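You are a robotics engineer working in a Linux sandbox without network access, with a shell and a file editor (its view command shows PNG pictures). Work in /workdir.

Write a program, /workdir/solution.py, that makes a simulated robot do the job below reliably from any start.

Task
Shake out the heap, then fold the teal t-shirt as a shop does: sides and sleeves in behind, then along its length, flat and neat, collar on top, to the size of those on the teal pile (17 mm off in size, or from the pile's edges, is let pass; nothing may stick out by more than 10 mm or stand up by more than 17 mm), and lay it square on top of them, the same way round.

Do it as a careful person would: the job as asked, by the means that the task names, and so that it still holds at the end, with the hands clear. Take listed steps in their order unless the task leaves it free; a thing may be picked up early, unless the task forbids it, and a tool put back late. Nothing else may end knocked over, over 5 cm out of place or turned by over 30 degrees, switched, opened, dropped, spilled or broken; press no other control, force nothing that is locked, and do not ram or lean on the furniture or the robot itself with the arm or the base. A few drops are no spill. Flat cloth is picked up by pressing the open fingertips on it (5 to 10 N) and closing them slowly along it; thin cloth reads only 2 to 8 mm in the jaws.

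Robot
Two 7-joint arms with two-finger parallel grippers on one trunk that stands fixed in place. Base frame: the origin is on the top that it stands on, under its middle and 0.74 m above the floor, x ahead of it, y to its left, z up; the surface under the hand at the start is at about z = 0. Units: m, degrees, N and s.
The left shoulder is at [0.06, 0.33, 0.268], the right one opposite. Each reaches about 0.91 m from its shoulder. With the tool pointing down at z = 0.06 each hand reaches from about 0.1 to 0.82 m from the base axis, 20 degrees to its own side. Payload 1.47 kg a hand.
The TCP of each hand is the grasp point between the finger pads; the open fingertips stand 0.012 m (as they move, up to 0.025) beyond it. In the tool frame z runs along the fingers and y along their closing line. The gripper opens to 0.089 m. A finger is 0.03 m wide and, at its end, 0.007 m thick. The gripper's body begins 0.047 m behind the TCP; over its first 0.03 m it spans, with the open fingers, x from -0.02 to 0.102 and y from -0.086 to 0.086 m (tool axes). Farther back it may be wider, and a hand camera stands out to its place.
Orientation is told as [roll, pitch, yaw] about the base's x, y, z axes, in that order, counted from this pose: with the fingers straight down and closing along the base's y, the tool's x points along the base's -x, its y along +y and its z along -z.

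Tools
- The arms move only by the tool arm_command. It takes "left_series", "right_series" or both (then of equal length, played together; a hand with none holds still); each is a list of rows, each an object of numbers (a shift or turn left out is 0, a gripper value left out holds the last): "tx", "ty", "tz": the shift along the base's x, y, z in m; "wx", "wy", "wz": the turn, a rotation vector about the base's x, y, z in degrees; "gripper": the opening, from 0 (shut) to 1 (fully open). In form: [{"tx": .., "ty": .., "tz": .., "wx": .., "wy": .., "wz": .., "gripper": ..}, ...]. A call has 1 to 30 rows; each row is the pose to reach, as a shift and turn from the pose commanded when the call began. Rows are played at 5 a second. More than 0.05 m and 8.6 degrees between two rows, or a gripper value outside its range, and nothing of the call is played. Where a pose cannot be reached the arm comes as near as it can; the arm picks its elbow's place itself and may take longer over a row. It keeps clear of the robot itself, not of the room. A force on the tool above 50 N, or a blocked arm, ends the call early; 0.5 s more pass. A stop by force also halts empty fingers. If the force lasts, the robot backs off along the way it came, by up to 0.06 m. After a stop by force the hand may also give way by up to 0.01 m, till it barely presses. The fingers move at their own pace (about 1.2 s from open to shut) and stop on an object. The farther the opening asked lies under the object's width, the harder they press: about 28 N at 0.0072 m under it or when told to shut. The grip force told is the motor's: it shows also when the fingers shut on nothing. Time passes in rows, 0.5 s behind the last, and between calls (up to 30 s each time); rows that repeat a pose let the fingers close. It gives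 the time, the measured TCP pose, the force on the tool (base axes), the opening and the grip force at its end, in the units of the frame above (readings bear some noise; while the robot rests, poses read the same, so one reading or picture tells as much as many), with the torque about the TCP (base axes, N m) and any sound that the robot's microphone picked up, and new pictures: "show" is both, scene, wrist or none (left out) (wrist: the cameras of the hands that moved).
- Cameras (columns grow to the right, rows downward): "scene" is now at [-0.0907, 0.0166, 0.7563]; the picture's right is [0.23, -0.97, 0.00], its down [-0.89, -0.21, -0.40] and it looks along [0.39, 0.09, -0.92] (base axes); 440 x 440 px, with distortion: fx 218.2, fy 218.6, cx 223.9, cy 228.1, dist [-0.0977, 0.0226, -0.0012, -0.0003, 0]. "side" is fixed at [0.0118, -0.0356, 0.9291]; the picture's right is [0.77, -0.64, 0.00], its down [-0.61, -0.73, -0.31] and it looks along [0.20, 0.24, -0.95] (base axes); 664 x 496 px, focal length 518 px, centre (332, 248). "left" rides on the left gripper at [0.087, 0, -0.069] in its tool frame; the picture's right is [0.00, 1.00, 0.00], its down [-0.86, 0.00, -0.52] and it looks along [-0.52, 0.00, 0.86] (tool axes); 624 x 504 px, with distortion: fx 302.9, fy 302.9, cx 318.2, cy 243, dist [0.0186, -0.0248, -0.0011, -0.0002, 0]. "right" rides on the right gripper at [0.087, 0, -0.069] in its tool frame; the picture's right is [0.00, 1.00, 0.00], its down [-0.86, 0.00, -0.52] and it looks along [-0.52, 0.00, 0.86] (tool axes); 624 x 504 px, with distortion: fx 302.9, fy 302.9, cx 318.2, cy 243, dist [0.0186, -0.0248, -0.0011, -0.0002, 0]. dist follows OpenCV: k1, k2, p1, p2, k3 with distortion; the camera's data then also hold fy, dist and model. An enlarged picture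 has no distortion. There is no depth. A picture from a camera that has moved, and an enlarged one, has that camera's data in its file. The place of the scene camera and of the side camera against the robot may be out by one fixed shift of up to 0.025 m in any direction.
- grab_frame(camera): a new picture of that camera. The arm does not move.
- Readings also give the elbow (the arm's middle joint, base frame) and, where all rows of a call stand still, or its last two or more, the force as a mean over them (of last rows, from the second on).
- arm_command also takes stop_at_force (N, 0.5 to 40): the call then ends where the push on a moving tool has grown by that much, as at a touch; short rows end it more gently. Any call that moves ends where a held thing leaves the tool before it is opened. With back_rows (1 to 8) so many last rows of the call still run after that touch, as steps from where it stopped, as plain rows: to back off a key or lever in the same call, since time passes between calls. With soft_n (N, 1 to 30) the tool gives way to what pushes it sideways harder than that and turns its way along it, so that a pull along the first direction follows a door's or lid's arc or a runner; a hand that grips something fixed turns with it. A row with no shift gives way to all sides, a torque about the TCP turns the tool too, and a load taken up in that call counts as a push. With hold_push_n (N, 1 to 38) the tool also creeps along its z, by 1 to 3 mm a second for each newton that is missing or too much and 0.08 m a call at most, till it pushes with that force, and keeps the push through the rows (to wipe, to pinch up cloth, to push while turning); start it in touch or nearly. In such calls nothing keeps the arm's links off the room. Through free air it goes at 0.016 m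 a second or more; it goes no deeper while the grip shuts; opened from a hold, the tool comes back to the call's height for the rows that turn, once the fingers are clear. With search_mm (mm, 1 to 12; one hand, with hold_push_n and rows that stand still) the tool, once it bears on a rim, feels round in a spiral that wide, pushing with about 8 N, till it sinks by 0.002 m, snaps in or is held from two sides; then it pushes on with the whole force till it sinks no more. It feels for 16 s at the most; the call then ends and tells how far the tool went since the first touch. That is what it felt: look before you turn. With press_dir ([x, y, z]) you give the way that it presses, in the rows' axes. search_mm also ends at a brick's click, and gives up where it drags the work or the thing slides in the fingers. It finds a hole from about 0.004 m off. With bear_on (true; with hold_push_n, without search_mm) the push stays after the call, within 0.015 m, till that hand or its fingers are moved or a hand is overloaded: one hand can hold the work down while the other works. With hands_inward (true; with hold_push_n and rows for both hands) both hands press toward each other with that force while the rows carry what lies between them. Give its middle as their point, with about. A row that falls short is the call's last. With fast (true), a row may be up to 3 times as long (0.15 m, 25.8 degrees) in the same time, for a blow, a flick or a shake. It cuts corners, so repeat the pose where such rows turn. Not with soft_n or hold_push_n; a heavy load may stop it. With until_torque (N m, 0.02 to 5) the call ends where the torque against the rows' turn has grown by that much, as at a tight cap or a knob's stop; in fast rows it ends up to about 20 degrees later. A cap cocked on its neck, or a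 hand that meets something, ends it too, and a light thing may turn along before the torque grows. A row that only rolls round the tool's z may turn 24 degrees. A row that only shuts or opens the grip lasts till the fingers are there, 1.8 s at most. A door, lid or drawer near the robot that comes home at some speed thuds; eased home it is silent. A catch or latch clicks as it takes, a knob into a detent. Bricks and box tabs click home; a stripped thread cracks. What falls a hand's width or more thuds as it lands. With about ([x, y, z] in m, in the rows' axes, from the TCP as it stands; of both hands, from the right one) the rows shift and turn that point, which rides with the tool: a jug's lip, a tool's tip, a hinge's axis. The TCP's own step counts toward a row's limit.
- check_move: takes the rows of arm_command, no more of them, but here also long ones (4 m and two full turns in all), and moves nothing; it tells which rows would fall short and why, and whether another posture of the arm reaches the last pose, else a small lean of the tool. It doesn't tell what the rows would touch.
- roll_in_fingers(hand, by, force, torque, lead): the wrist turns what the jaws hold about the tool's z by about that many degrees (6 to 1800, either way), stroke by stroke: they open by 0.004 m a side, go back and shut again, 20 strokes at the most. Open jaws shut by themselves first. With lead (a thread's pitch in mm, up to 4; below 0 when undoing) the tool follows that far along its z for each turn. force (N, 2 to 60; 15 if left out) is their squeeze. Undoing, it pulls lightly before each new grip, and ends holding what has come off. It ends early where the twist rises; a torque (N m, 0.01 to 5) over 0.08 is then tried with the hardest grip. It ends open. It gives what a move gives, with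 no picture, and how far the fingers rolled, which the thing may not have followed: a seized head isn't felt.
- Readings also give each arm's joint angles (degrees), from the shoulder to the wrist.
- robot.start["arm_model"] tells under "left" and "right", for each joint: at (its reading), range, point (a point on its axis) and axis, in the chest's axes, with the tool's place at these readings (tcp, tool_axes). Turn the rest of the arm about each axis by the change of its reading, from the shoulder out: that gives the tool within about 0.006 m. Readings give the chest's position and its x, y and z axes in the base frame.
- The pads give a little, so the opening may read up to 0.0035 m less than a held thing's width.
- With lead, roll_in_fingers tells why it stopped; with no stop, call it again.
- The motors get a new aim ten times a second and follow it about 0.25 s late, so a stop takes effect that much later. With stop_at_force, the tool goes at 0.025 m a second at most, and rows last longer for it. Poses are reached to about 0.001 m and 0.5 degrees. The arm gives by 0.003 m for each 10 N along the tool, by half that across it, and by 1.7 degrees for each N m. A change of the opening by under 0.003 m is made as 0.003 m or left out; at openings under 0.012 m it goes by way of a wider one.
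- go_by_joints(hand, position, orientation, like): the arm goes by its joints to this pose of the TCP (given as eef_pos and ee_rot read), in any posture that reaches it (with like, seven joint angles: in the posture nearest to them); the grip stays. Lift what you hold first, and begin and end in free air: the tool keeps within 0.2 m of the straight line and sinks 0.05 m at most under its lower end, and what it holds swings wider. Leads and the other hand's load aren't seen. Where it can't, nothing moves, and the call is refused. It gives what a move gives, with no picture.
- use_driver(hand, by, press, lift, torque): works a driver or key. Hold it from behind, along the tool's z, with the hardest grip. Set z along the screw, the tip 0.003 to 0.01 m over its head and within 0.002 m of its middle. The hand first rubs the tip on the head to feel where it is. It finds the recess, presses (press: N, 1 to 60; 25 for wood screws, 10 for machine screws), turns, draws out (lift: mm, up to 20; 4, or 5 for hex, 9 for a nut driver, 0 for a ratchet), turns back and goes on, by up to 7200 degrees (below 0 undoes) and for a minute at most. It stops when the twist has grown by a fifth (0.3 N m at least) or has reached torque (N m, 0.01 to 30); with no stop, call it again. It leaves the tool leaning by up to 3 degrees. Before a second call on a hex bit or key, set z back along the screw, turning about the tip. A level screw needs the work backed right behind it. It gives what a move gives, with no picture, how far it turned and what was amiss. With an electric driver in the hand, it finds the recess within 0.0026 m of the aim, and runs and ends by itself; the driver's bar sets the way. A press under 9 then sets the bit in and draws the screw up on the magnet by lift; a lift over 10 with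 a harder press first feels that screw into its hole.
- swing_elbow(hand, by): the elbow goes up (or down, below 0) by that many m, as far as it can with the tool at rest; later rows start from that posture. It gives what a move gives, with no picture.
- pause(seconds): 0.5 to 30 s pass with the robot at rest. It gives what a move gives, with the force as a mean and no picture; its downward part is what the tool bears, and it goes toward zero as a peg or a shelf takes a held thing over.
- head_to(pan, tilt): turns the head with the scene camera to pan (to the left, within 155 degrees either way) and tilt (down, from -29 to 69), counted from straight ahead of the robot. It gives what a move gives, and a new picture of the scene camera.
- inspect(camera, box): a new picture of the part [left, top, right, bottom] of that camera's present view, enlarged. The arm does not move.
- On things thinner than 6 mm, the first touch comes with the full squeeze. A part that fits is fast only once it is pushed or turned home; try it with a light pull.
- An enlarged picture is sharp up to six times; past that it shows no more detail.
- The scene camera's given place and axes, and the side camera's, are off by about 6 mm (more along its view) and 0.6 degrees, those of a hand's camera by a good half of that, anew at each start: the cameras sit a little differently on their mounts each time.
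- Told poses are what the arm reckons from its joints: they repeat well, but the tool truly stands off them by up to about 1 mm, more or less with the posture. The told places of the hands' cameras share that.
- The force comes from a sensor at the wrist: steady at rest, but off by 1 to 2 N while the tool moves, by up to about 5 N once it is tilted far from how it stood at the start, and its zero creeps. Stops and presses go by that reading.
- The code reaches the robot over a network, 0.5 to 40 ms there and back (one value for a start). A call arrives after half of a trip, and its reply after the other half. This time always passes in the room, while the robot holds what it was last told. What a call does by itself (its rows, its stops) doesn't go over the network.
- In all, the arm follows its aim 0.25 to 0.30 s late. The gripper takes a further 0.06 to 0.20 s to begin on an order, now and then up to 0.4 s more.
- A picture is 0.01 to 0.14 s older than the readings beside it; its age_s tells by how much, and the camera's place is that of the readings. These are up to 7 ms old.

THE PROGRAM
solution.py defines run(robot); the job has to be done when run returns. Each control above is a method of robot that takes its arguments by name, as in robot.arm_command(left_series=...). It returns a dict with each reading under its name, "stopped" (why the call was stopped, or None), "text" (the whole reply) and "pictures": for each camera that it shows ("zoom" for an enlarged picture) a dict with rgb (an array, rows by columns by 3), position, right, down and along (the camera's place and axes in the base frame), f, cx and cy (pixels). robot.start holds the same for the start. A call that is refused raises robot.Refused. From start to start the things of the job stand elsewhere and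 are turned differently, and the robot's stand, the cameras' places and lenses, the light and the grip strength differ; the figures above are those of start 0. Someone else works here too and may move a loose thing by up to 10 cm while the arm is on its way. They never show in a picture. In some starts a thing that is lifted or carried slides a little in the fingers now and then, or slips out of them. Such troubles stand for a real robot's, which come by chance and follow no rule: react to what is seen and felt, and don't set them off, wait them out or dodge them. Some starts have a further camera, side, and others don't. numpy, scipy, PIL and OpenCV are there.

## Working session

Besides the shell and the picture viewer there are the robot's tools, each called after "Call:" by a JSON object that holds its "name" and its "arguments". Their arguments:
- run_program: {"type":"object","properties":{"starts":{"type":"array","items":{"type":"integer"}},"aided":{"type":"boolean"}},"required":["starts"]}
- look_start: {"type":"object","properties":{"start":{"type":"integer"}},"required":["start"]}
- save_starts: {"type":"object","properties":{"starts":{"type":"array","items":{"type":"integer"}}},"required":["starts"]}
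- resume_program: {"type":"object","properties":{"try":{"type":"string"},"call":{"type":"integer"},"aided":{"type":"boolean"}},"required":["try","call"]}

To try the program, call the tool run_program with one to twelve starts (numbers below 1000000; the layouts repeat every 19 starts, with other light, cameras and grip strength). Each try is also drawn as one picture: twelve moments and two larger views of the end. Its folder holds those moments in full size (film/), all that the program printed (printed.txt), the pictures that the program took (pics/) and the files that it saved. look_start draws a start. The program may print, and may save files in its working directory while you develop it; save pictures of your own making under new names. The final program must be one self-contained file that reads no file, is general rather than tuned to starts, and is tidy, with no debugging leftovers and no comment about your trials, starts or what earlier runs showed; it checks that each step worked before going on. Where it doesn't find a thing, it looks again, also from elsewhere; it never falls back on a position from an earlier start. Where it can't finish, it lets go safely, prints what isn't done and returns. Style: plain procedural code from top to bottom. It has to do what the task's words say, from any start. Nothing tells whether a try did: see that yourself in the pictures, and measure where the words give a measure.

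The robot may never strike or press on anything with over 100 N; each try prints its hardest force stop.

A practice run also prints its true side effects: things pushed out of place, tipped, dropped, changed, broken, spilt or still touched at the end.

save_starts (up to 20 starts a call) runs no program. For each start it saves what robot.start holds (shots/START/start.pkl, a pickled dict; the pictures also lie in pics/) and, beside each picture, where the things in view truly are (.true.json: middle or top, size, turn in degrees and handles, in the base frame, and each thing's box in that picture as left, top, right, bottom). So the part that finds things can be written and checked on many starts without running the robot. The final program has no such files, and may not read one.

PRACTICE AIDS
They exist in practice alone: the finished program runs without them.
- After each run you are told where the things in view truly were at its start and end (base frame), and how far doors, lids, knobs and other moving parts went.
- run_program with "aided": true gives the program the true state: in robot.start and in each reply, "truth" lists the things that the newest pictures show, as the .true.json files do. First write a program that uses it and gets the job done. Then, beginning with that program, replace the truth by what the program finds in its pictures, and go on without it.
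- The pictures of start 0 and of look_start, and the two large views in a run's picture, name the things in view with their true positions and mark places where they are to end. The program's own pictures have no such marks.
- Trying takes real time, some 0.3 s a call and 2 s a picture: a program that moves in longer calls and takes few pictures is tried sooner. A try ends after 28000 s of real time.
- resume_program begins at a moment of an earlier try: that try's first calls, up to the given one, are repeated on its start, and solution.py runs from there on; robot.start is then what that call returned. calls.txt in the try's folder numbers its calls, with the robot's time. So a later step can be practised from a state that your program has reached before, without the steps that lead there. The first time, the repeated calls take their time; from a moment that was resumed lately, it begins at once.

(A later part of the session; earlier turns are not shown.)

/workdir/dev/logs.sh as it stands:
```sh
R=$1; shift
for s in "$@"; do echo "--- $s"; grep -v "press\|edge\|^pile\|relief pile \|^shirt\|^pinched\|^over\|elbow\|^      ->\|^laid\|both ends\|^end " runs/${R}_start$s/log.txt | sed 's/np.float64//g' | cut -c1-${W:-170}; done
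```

View /tmp/a.png

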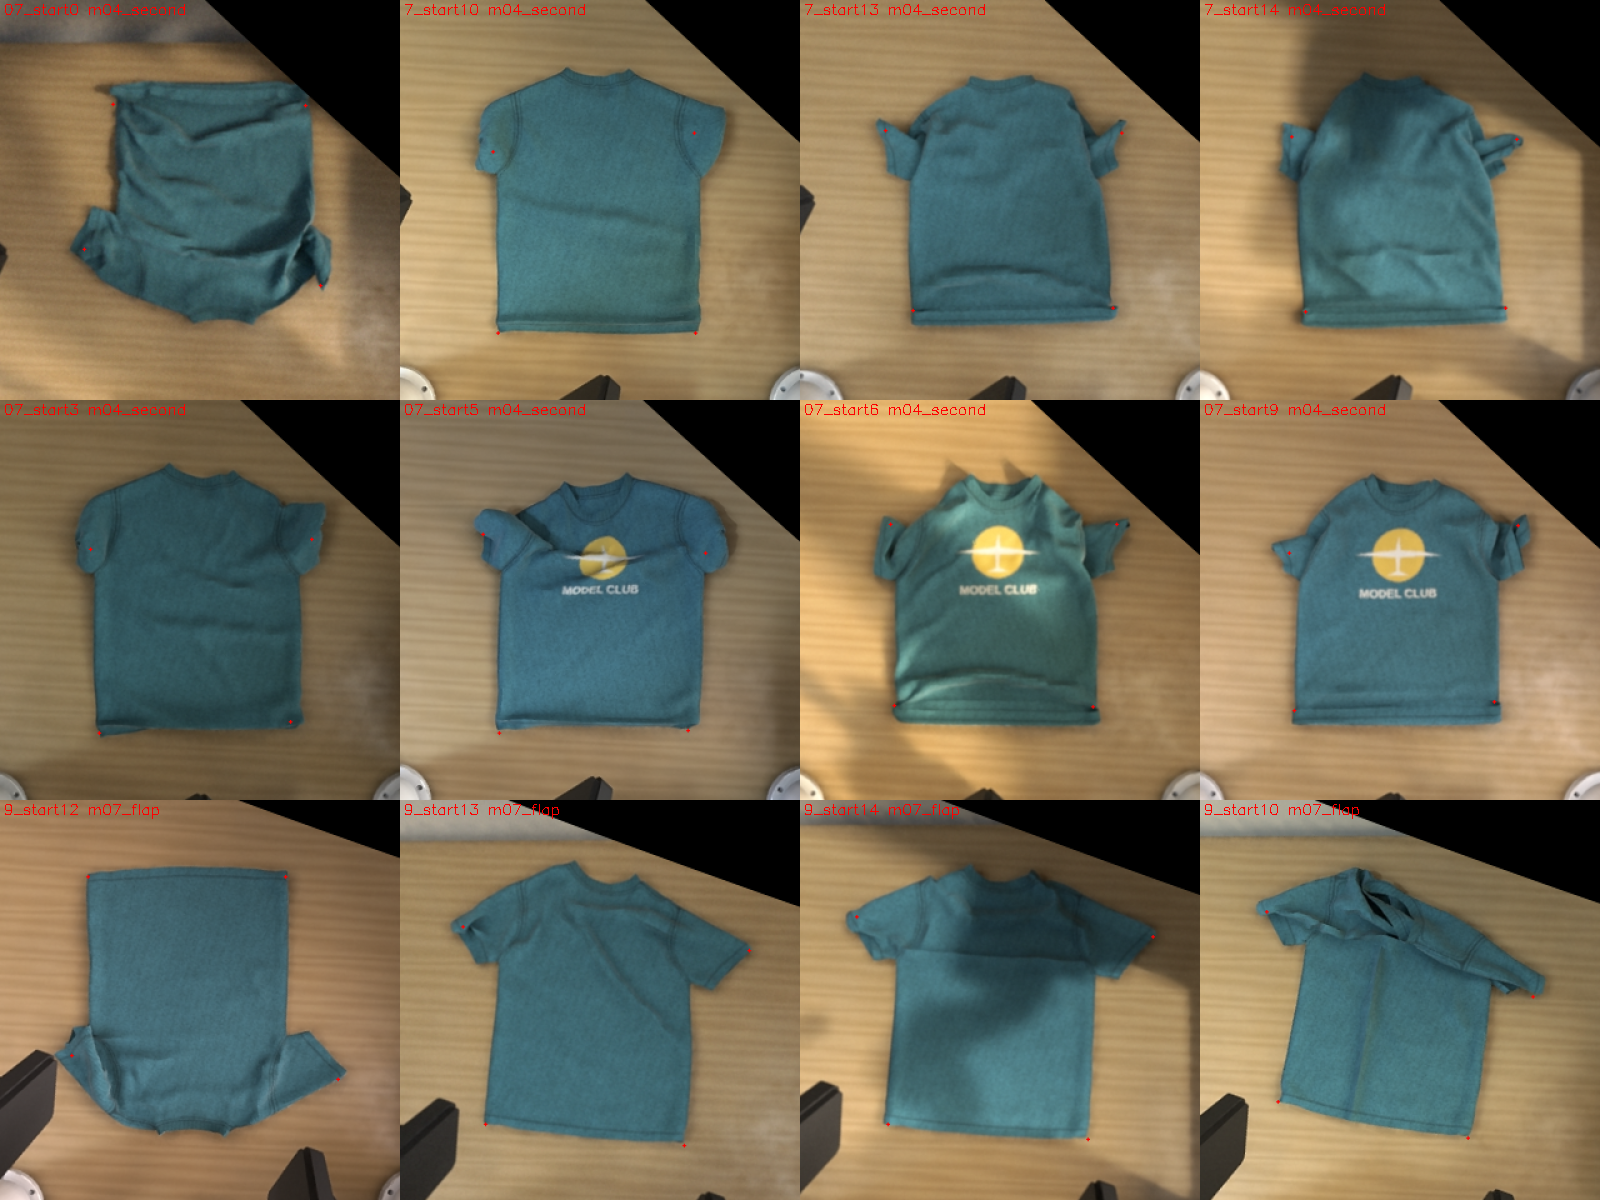

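```bash
cd /workdir && sed -n '/^def lift_and_lay\|^def lay\|^def shake/,$p' runs/007_start10/solution.py | head -150; for s in 0 10 3 5 13 14 6 9; do echo "-- $s"; tail -8 runs/007_start$s/log.txt | sed 's/q\[[^]]*\]//g' | cut -c1-160 | grep -v truth; done
```

```text
def shake(robot, C, w, H, cams):
    legs = []
    for k in range(2):
        a = held(C, EY, w, H, cams)
        legs += [{h: (a[h][0] + [0.02, 0, -0.09], None, None) for h in HANDS}, {h: (a[h][0], None, None) for h in HANDS}]
    move(robot, *legs, step=0.14, turn=24, fast=True); tell('shaken')


def lay(robot, a, b, w, H, L, cams, name):
    d = EY
    move(robot, held(a, d, w, H, cams), step=0.045)
    move(robot, held(a + (b - a) * 0.15, d, w, L - 0.03, cams), held(a + (b - a) * 0.45, d, w, 0.55 * L, cams), held(a + (b - a) * 0.8, d, w, 0.12 * L, cams), held(b, d, w, 0.006, cams), step=0.04); tell('laid')
    move(robot, {h: (None, None, 0.03) for h in HANDS})
    move(robot, {h: (pose(h)[0] + [0, 0, 0.08], None, None) for h in HANDS})


def park(h):
    p = BASE[h] + 0.4 * unit(20 if h == 'left' else 0)
    return at(p, 0.3), tool(angle(p - BASE[h]), 10), FULL


def overview(robot, C, name):
    move(robot, {'left': (*view_pose('left', C), FULL), 'right': park('right')}, step=0.048)
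    return look(robot, 'left', C, name)


def first_lay(robot, way):
    t = [x for x in robot.start['truth'] if x['name'] == 'teal t-shirt'][0]
    c = np.array(t['centre'][:2]); A = c[0] < 0.3; set_room(A)
    C = np.array([0.42, 0.0])
    jump(robot, 'right', *park('right')[:2])
    jump(robot, 'left', *view_pose('left', c, 0.42, 15, cam=-60 if A else None, ahead=-0.1))
    note(robot.head_to(pan=0 if A else 25, tilt=52))
    o = look(robot, 'left', c, 'heap'); c = (o.max(0) + o.min(0)) / 2
    D = np.linalg.norm(o[:, None] - o[None], axis=2); i, j = np.unravel_index(D.argmax(), D.shape)
    p = max((o[i], o[j]), key=lambda p: np.linalg.norm(p - BASE['right']))
    q = o[np.linalg.norm(o - p, axis=1) < 0.035].mean(0); d = (c - q) / np.linalg.norm(c - q); q = q + 0.006 * d
    R = pinch_axes('left', q, angle(d))
    move(robot, {'left': (fingertips(q, 0.15, R), R, 0.03)}, step=0.048)
    press_pinch(robot, {'left': (q, R)}, 0.03, z=0.003)
    goal = np.array([0.52, 0.3])
    vp = view_pose('right', c + 0.3 * (goal - c), 0.42, 31, ahead=0.1)
    move(robot, {'left': (fingertips(q - 0.03 * d, 0.04, R), R, None)}, {'left': held_pose('left', goal, 0.06, cam_of('left'))}, {'right': (*vp, FULL)}); tell('dragged')
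    o = look(robot, 'right', (c + goal) / 2, 'dragged')
    p = o[np.linalg.norm(o - goal, axis=1).argmax()]
    q = o[np.linalg.norm(o - p, axis=1) < 0.035].mean(0); d = (goal - q) / np.linalg.norm(goal - q); q = q + 0.006 * d
    R = pinch_axes('right', q, angle(d))
    move(robot, {'right': (fingertips(q, 0.15, R), R, 0.03)}, step=0.048)
    press_pinch(robot, {'right': (q, R)}, 0.03)
    w, cams = lift_both(robot, C, 0.40)
    shake(robot, C, w, 0.40, cams)
    snap(robot, 'scene')
    lay(robot, C - way * 0.19 * EX, C + way * 0.19 * EX, w, 0.38, 0.33, cams, 'first')
    return C, overview(robot, C, 'first')


def hem_lay(robot, C):
    hem = sorted([np.array(p[:2]) for p in S['tee']['own_corners'][:2]], key=lambda p: -p[1])
    d = (hem[0] - hem[1]) / np.linalg.norm(hem[0] - hem[1]); e = np.array([d[1], -d[0]])
    e = e * np.sign((np.array(S['tee']['centre'][:2]) - hem[0]) @ e)
    spots = {}
    for h, p, s in zip(HANDS, hem, (1, -1)):
        q = p + 0.018 * e - s * 0.02 * d
        spots[h] = q, pinch_axes(h, q, angle(d))
    move(robot, {h: (fingertips(q, 0.12, R), R, 0.025) for h, (q, R) in spots.items()}, step=0.048)
    press_pinch(robot, spots, 0.025)
    w = np.linalg.norm(spots['left'][0] - spots['right'][0]) / 2
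    w, cams = lift_both(robot, C, 0.49, w)
    pic = snap(robot, 'scene')['pictures']['scene']
    P = np.stack(np.meshgrid([C[0]], np.linspace(-0.08, 0.08, 30), np.linspace(0.08, 0.3, 30)), -1).reshape(-1, 3)
    uv = project(pic, P).astype(int); px = pic['rgb'][uv[:, 1], uv[:, 0]].astype(float)
    yellow = np.mean((px[:, 0] > 1.5 * px[:, 2])); log('yellow', yellow)
    way = -1 if yellow > 0.05 else 1
    a, b = (np.array([0.2, 0]), np.array([0.65, 0]))[::way]
    lay(robot, a, b, w, 0.48, 0.45, cams, 'second')
    return overview(robot, C, 'second')


def which(robot):
    x = robot.start['left_eef_pos'][0]
    return min(STARTS, key=lambda k: abs(STARTS[k] - x))


STARTS = {0: 0.3728, 1: 0.3552, 2: 0.3408, 3: 0.3995, 4: 0.3771, 5: 0.3693, 6: 0.4629, 7: 0.3525, 8: 0.3837, 9: 0.3892, 10: 0.3426, 11: 0.3935, 12: 0.3476, 13: 0.4137, 14: 0.477, 15: 0.4228, 16: 0.4168, 17: 0.3526, 18: 0.3707}
def run(robot):
    begin(robot); k=which(robot)
    C,o=first_lay(robot, 1 if k in (0,5,3,10) else -1)
    hem_lay(robot,C)
    tell('end')
-- 0
   press {'left': 5.6, 'right': 4.3} {'left': np.float64(0.00206147660940404), 'right': np.float64(0.0023614766094040398)}
pinched t 58.1 real 286 | l [0.3577, 0.1716, 0.0275] F[0.6, 0.3, 3.0] gap 0.0023  | r [0.3589, -0.0991, 0.0275] F[0.1, 0.0, 3.8] gap 0.0026 
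up t 61.2 real 307 | l [0.4165, 0.1332, 0.5146] F[0.0, -0.5, -0.3] gap 0.0023  | r [0.4166, -0.1337, 0.5133] F[0.1, -0.1, -0.4] gap 0.0023 
    own [[0.403, 0.156, 0.492], [0.411, -0.152, 0.478], [0.423, -0.177, 0.156], [0.407, 0.18, 0.178]] neck [0.42, -0.012, 0.086] open 0.16 top 0.501 c [0.427, -
yellow 0.03
laid t 68.2 real 352 | l [0.646, 0.1325, 0.0327] F[-0.3, -0.1, 1.4] gap 0.0023  | r [0.6458, -0.1312, 0.0323] F[-0.7, -0.2, 1.8] gap 0.0023 
    own [[0.63, 0.159, 0.023], [0.627, -0.147, 0.014], [0.34, -0.172, 0.023], [0.398, 0.206, 0.008]] neck [0.286, -0.014, 0.003] open 0.79 top 0.042 c [0.47, 0.
end t 74.5 real 370 | l [0.2915, 0.1184, 0.3963] F[1.0, -0.8, -0.1] gap 0.0888  | r [0.4594, -0.3304, 0.3002] F[0.3, 0.2, 0.3] gap 0.0888 
-- 10
   press {'left': 3.8, 'right': 5.0} {'left': np.float64(0.0023814766094040402), 'right': np.float64(0.0022414766094040394)}
pinched t 61.7 real 320 | l [0.3703, 0.1592, 0.0277] F[-0.4, -0.3, 4.7] gap 0.0048  | r [0.3339, -0.1164, 0.0278] F[0.3, 0.3, 4.3] gap 0.0023 
up t 65.0 real 344 | l [0.416, 0.1373, 0.5141] F[-0.3, -0.4, -0.3] gap 0.0044  | r [0.4168, -0.1369, 0.5135] F[0.4, 0.1, -0.5] gap 0.002 
    own [[0.409, -0.157, 0.481], [0.413, 0.158, 0.477], [0.395, 0.177, 0.17], [0.407, -0.157, 0.149]] neck [0.415, 0.007, 0.091] open 0.12 top 0.501 c [0.422, 0
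yellow 0.10666666666666667
laid t 72.0 real 395 | l [0.203, 0.1475, 0.033] F[0.2, -2.5, 1.1] gap 0.0029  | r [0.203, -0.1475, 0.0332] F[0.2, 2.3, -0.1] gap 0.002 
    own [[0.176, -0.153, 0.002], [0.175, 0.165, 0.003], [0.466, 0.172, 0.007], [0.495, -0.15, 0.001]] neck [0.583, 0.005, 0.003] open 0.88 top 0.031 c [0.391, 0
end t 78.3 real 411 | l [0.2912, 0.1174, 0.3957] F[-0.6, -0.3, 0.1] gap 0.0888  | r [0.4596, -0.3292, 0.2998] F[0.4, 0.2, 0.1] gap 0.0888 
-- 3
   press {'left': 3.2, 'right': 5.0} {'left': np.float64(0.0028414766094040393), 'right': np.float64(0.0022614766094040404)}
pinched t 62.0 real 407 | l [0.3644, 0.1681, 0.0279] F[0.1, 0.6, 5.6] gap 0.0024  | r [0.3348, -0.1067, 0.0276] F[0.0, 0.4, 4.3] gap 0.0024 
up t 65.4 real 422 | l [0.4167, 0.1365, 0.5138] F[-0.2, -0.3, -0.3] gap 0.002  | r [0.4165, -0.1363, 0.5141] F[-0.1, 0.6, 0.1] gap 0.0024 
    own [[0.409, -0.156, 0.48], [0.407, 0.151, 0.48], [0.406, 0.178, 0.167], [0.421, -0.166, 0.152]] neck [0.409, -0.001, 0.093] open 0.13 top 0.501 c [0.423, -
yellow 0.18222222222222223
laid t 71.9 real 450 | l [0.2023, 0.1477, 0.0334] F[0.1, -2.4, 0.5] gap 0.002  | r [0.2037, -0.1474, 0.0329] F[0.0, 2.6, 0.5] gap 0.002 
    own [[0.191, -0.154, 0.002], [0.174, 0.153, 0.006], [0.468, 0.166, 0.006], [0.483, -0.187, 0.001]] neck [0.579, -0.005, 0.002] open 0.86 top 0.043 c [0.392,
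end t 77.5 real 461 | l [0.2924, 0.1173, 0.3972] F[0.0, -0.2, 0.1] gap 0.0884  | r [0.4602, -0.3299, 0.2994] F[0.2, 0.3, -0.1] gap 0.0888 
-- 5
   press {'left': 5.6, 'right': 5.1} {'left': np.float64(0.0022614766094040404), 'right': np.float64(0.0019614766094040404)}
pinched t 70.7 real 343 | l [0.3374, 0.1331, 0.0274] F[-0.3, -0.3, 4.9] gap 0.0024  | r [0.3448, -0.1384, 0.0273] F[-0.5, 0.1, 3.4] gap 0.0028 
up t 74.0 real 366 | l [0.4176, 0.1333, 0.5139] F[-0.2, 0.1, -0.7] gap 0.0024  | r [0.4177, -0.133, 0.5141] F[0.1, 0.2, -0.3] gap 0.0028 
    own [[0.419, 0.155, 0.486], [0.411, -0.153, 0.478], [0.421, -0.185, 0.159], [0.443, 0.187, 0.18]] neck [0.423, -0.005, 0.087] open 0.15 top 0.501 c [0.432, 
yellow 0.1811111111111111
laid t 81.1 real 406 | l [0.2021, 0.1443, 0.033] F[0.0, -1.9, 0.2] gap 0.0024  | r [0.2022, -0.1453, 0.0326] F[0.0, 2.1, 0.1] gap 0.0028 
    own [[0.176, 0.162, 0.002], [0.18, -0.141, 0.005], [0.464, -0.169, 0.001], [0.493, 0.189, 0.01]] neck [0.565, 0.008, 0.002] open 0.83 top 0.044 c [0.388, -0
end t 87.5 real 420 | l [0.2916, 0.1167, 0.3964] F[-0.2, -0.2, -0.2] gap 0.0888  | r [0.4607, -0.3297, 0.3006] F[0.3, -0.3, 0.3] gap 0.0888 
-- 13
   press {'left': 3.2, 'right': 4.7} {'left': np.float64(0.0021414766094040435), 'right': np.float64(0.002011476609404041)}
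pinched t 63.3 real 295 | l [0.4906, 0.1718, 0.0275] F[-0.3, 0.5, 4.9] gap 0.0044  | r [0.4752, -0.1074, 0.0276] F[0.2, 0.1, 3.6] gap 0.0036 
up t 66.5 real 344 | l [0.4166, 0.1367, 0.5131] F[0.0, 0.1, -0.2] gap 0.0036  | r [0.4173, -0.1366, 0.5133] F[-0.1, 0.1, -0.6] gap 0.0036 
    own [[0.431, -0.154, 0.478], [0.428, 0.154, 0.475], [0.444, 0.173, 0.166], [0.413, -0.182, 0.153]] neck [0.419, 0.003, 0.087] open 0.14 top 0.5 c [0.413, 0.
yellow 0.12111111111111111
laid t 73.0 real 388 | l [0.202, 0.1476, 0.0343] F[1.0, -1.9, 1.9] gap 0.0036  | r [0.2035, -0.1481, 0.0332] F[0.2, 2.1, 1.8] gap 0.0032 
    own [[0.221, -0.166, 0.019], [0.217, 0.154, 0.013], [0.505, 0.198, 0.019], [0.501, -0.18, 0.008]] neck [0.581, 0.013, 0.004] open 0.79 top 0.034 c [0.388, 0
end t 78.7 real 406 | l [0.2914, 0.1183, 0.3964] F[0.1, -0.6, 0.6] gap 0.0888  | r [0.4604, -0.3291, 0.3004] F[-0.2, -0.1, 0.0] gap 0.0888 
-- 14
   press {'left': 5.4, 'right': 3.4} {'left': np.float64(0.0028814766094040407), 'right': np.float64(0.0024014766094040407)}
pinched t 61.2 real 273 | l [0.4885, 0.1666, 0.0279] F[-0.8, -0.9, 4.5] gap 0.0024  | r [0.4789, -0.1098, 0.0278] F[-0.5, -0.8, 6.0] gap 0.0032 
up t 65.2 real 300 | l [0.4176, 0.1377, 0.5126] F[-0.4, -0.5, -0.2] gap 0.0024  | r [0.4161, -0.1369, 0.5126] F[-0.2, 0.3, -0.6] gap 0.0032 
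    own [[0.428, -0.156, 0.477], [0.436, 0.153, 0.486], [0.453, 0.163, 0.166], [0.453, -0.164, 0.153]] neck [0.43, 0.006, 0.088] open 0.12 top 0.5 c [0.42, 0.00
yellow 0.12444444444444444
laid t 72.4 real 346 | l [0.2025, 0.1468, 0.0333] F[0.3, -2.8, 1.1] gap 0.0024  | r [0.2035, -0.1473, 0.0335] F[1.0, 2.6, 1.9] gap 0.0029 
    own [[0.221, -0.17, 0.011], [0.216, 0.15, 0.013], [0.496, 0.171, 0.008], [0.491, -0.188, 0.006]] neck [0.58, 0.006, 0.004] open 0.78 top 0.035 c [0.385, 0.0
end t 78.1 real 364 | l [0.2926, 0.1179, 0.3951] F[-0.7, -0.6, -0.1] gap 0.0888  | r [0.4601, -0.3302, 0.3007] F[-0.1, 0.6, -0.2] gap 0.0888 
-- 6
   press {'left': 4.1, 'right': 4.3} {'left': np.float64(0.0017914766094040396), 'right': np.float64(0.0020114766094040393)}
pinched t 63.4 real 306 | l [0.4729, 0.1268, 0.0272] F[0.0, 0.4, 2.5] gap 0.0031  | r [0.4907, -0.1493, 0.0274] F[-0.1, 0.1, 3.7] gap 0.0028 
up t 66.6 real 329 | l [0.4163, 0.1353, 0.5138] F[-0.6, -0.3, -0.3] gap 0.0031  | r [0.4168, -0.1357, 0.5142] F[-0.2, 0.3, -0.8] gap 0.0028 
    own [[0.428, 0.157, 0.485], [0.431, -0.155, 0.483], [0.439, -0.178, 0.153], [0.432, 0.17, 0.165]] neck [0.43, -0.007, 0.094] open 0.13 top 0.501 c [0.419, -
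yellow 0.06666666666666667
laid t 73.2 real 372 | l [0.2024, 0.147, 0.033] F[0.1, -1.6, 0.7] gap 0.0028  | r [0.2028, -0.1466, 0.0336] F[-0.3, 1.9, 1.1] gap 0.0025 
    own [[0.224, 0.158, 0.015], [0.222, -0.161, 0.015], [0.513, -0.198, 0.007], [0.514, 0.164, 0.01]] neck [0.574, -0.016, 0.002] open 0.78 top 0.03 c [0.391, -
end t 79.1 real 388 | l [0.2925, 0.1177, 0.3956] F[-0.5, 0.4, -0.5] gap 0.0887  | r [0.4607, -0.3299, 0.3] F[0.0, 0.8, 0.5] gap 0.0887 
-- 9
   press {'left': 4.7, 'right': 4.2} {'left': np.float64(0.0021114766094040404), 'right': np.float64(0.0020514766094040402)}
pinched t 68.5 real 347 | l [0.4709, 0.1239, 0.0276] F[-0.7, 0.3, 4.5] gap 0.0048  | r [0.4732, -0.1546, 0.0274] F[0.2, 0.4, 3.2] gap 0.0028 
up t 71.7 real 378 | l [0.4159, 0.1359, 0.5141] F[0.1, 0.3, -0.3] gap 0.0043  | r [0.4172, -0.1362, 0.5141] F[0.6, -0.1, -0.3] gap 0.0028 
    own [[0.431, 0.153, 0.479], [0.432, -0.154, 0.483], [0.429, -0.176, 0.147], [0.42, 0.183, 0.182]] neck [0.441, -0.01, 0.096] open 0.13 top 0.501 c [0.419, -
yellow 0.18222222222222223
laid t 78.2 real 415 | l [0.2029, 0.1472, 0.0338] F[1.0, -1.8, 1.3] gap 0.0028  | r [0.2026, -0.1477, 0.0333] F[0.7, 1.9, 1.3] gap 0.0024 
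    own [[0.216, 0.161, 0.004], [0.23, -0.161, 0.015], [0.511, -0.197, 0.01], [0.467, 0.169, 0.02]] neck [0.572, -0.016, 0.002] open 0.78 top 0.033 c [0.387, -0
end t 83.8 real 428 | l [0.2917, 0.1171, 0.3955] F[0.2, 0.3, 0.0] gap 0.0888  | r [0.4599, -0.3297, 0.3002] F[0.0, 0.1, 0.3] gap 0.0888 
```

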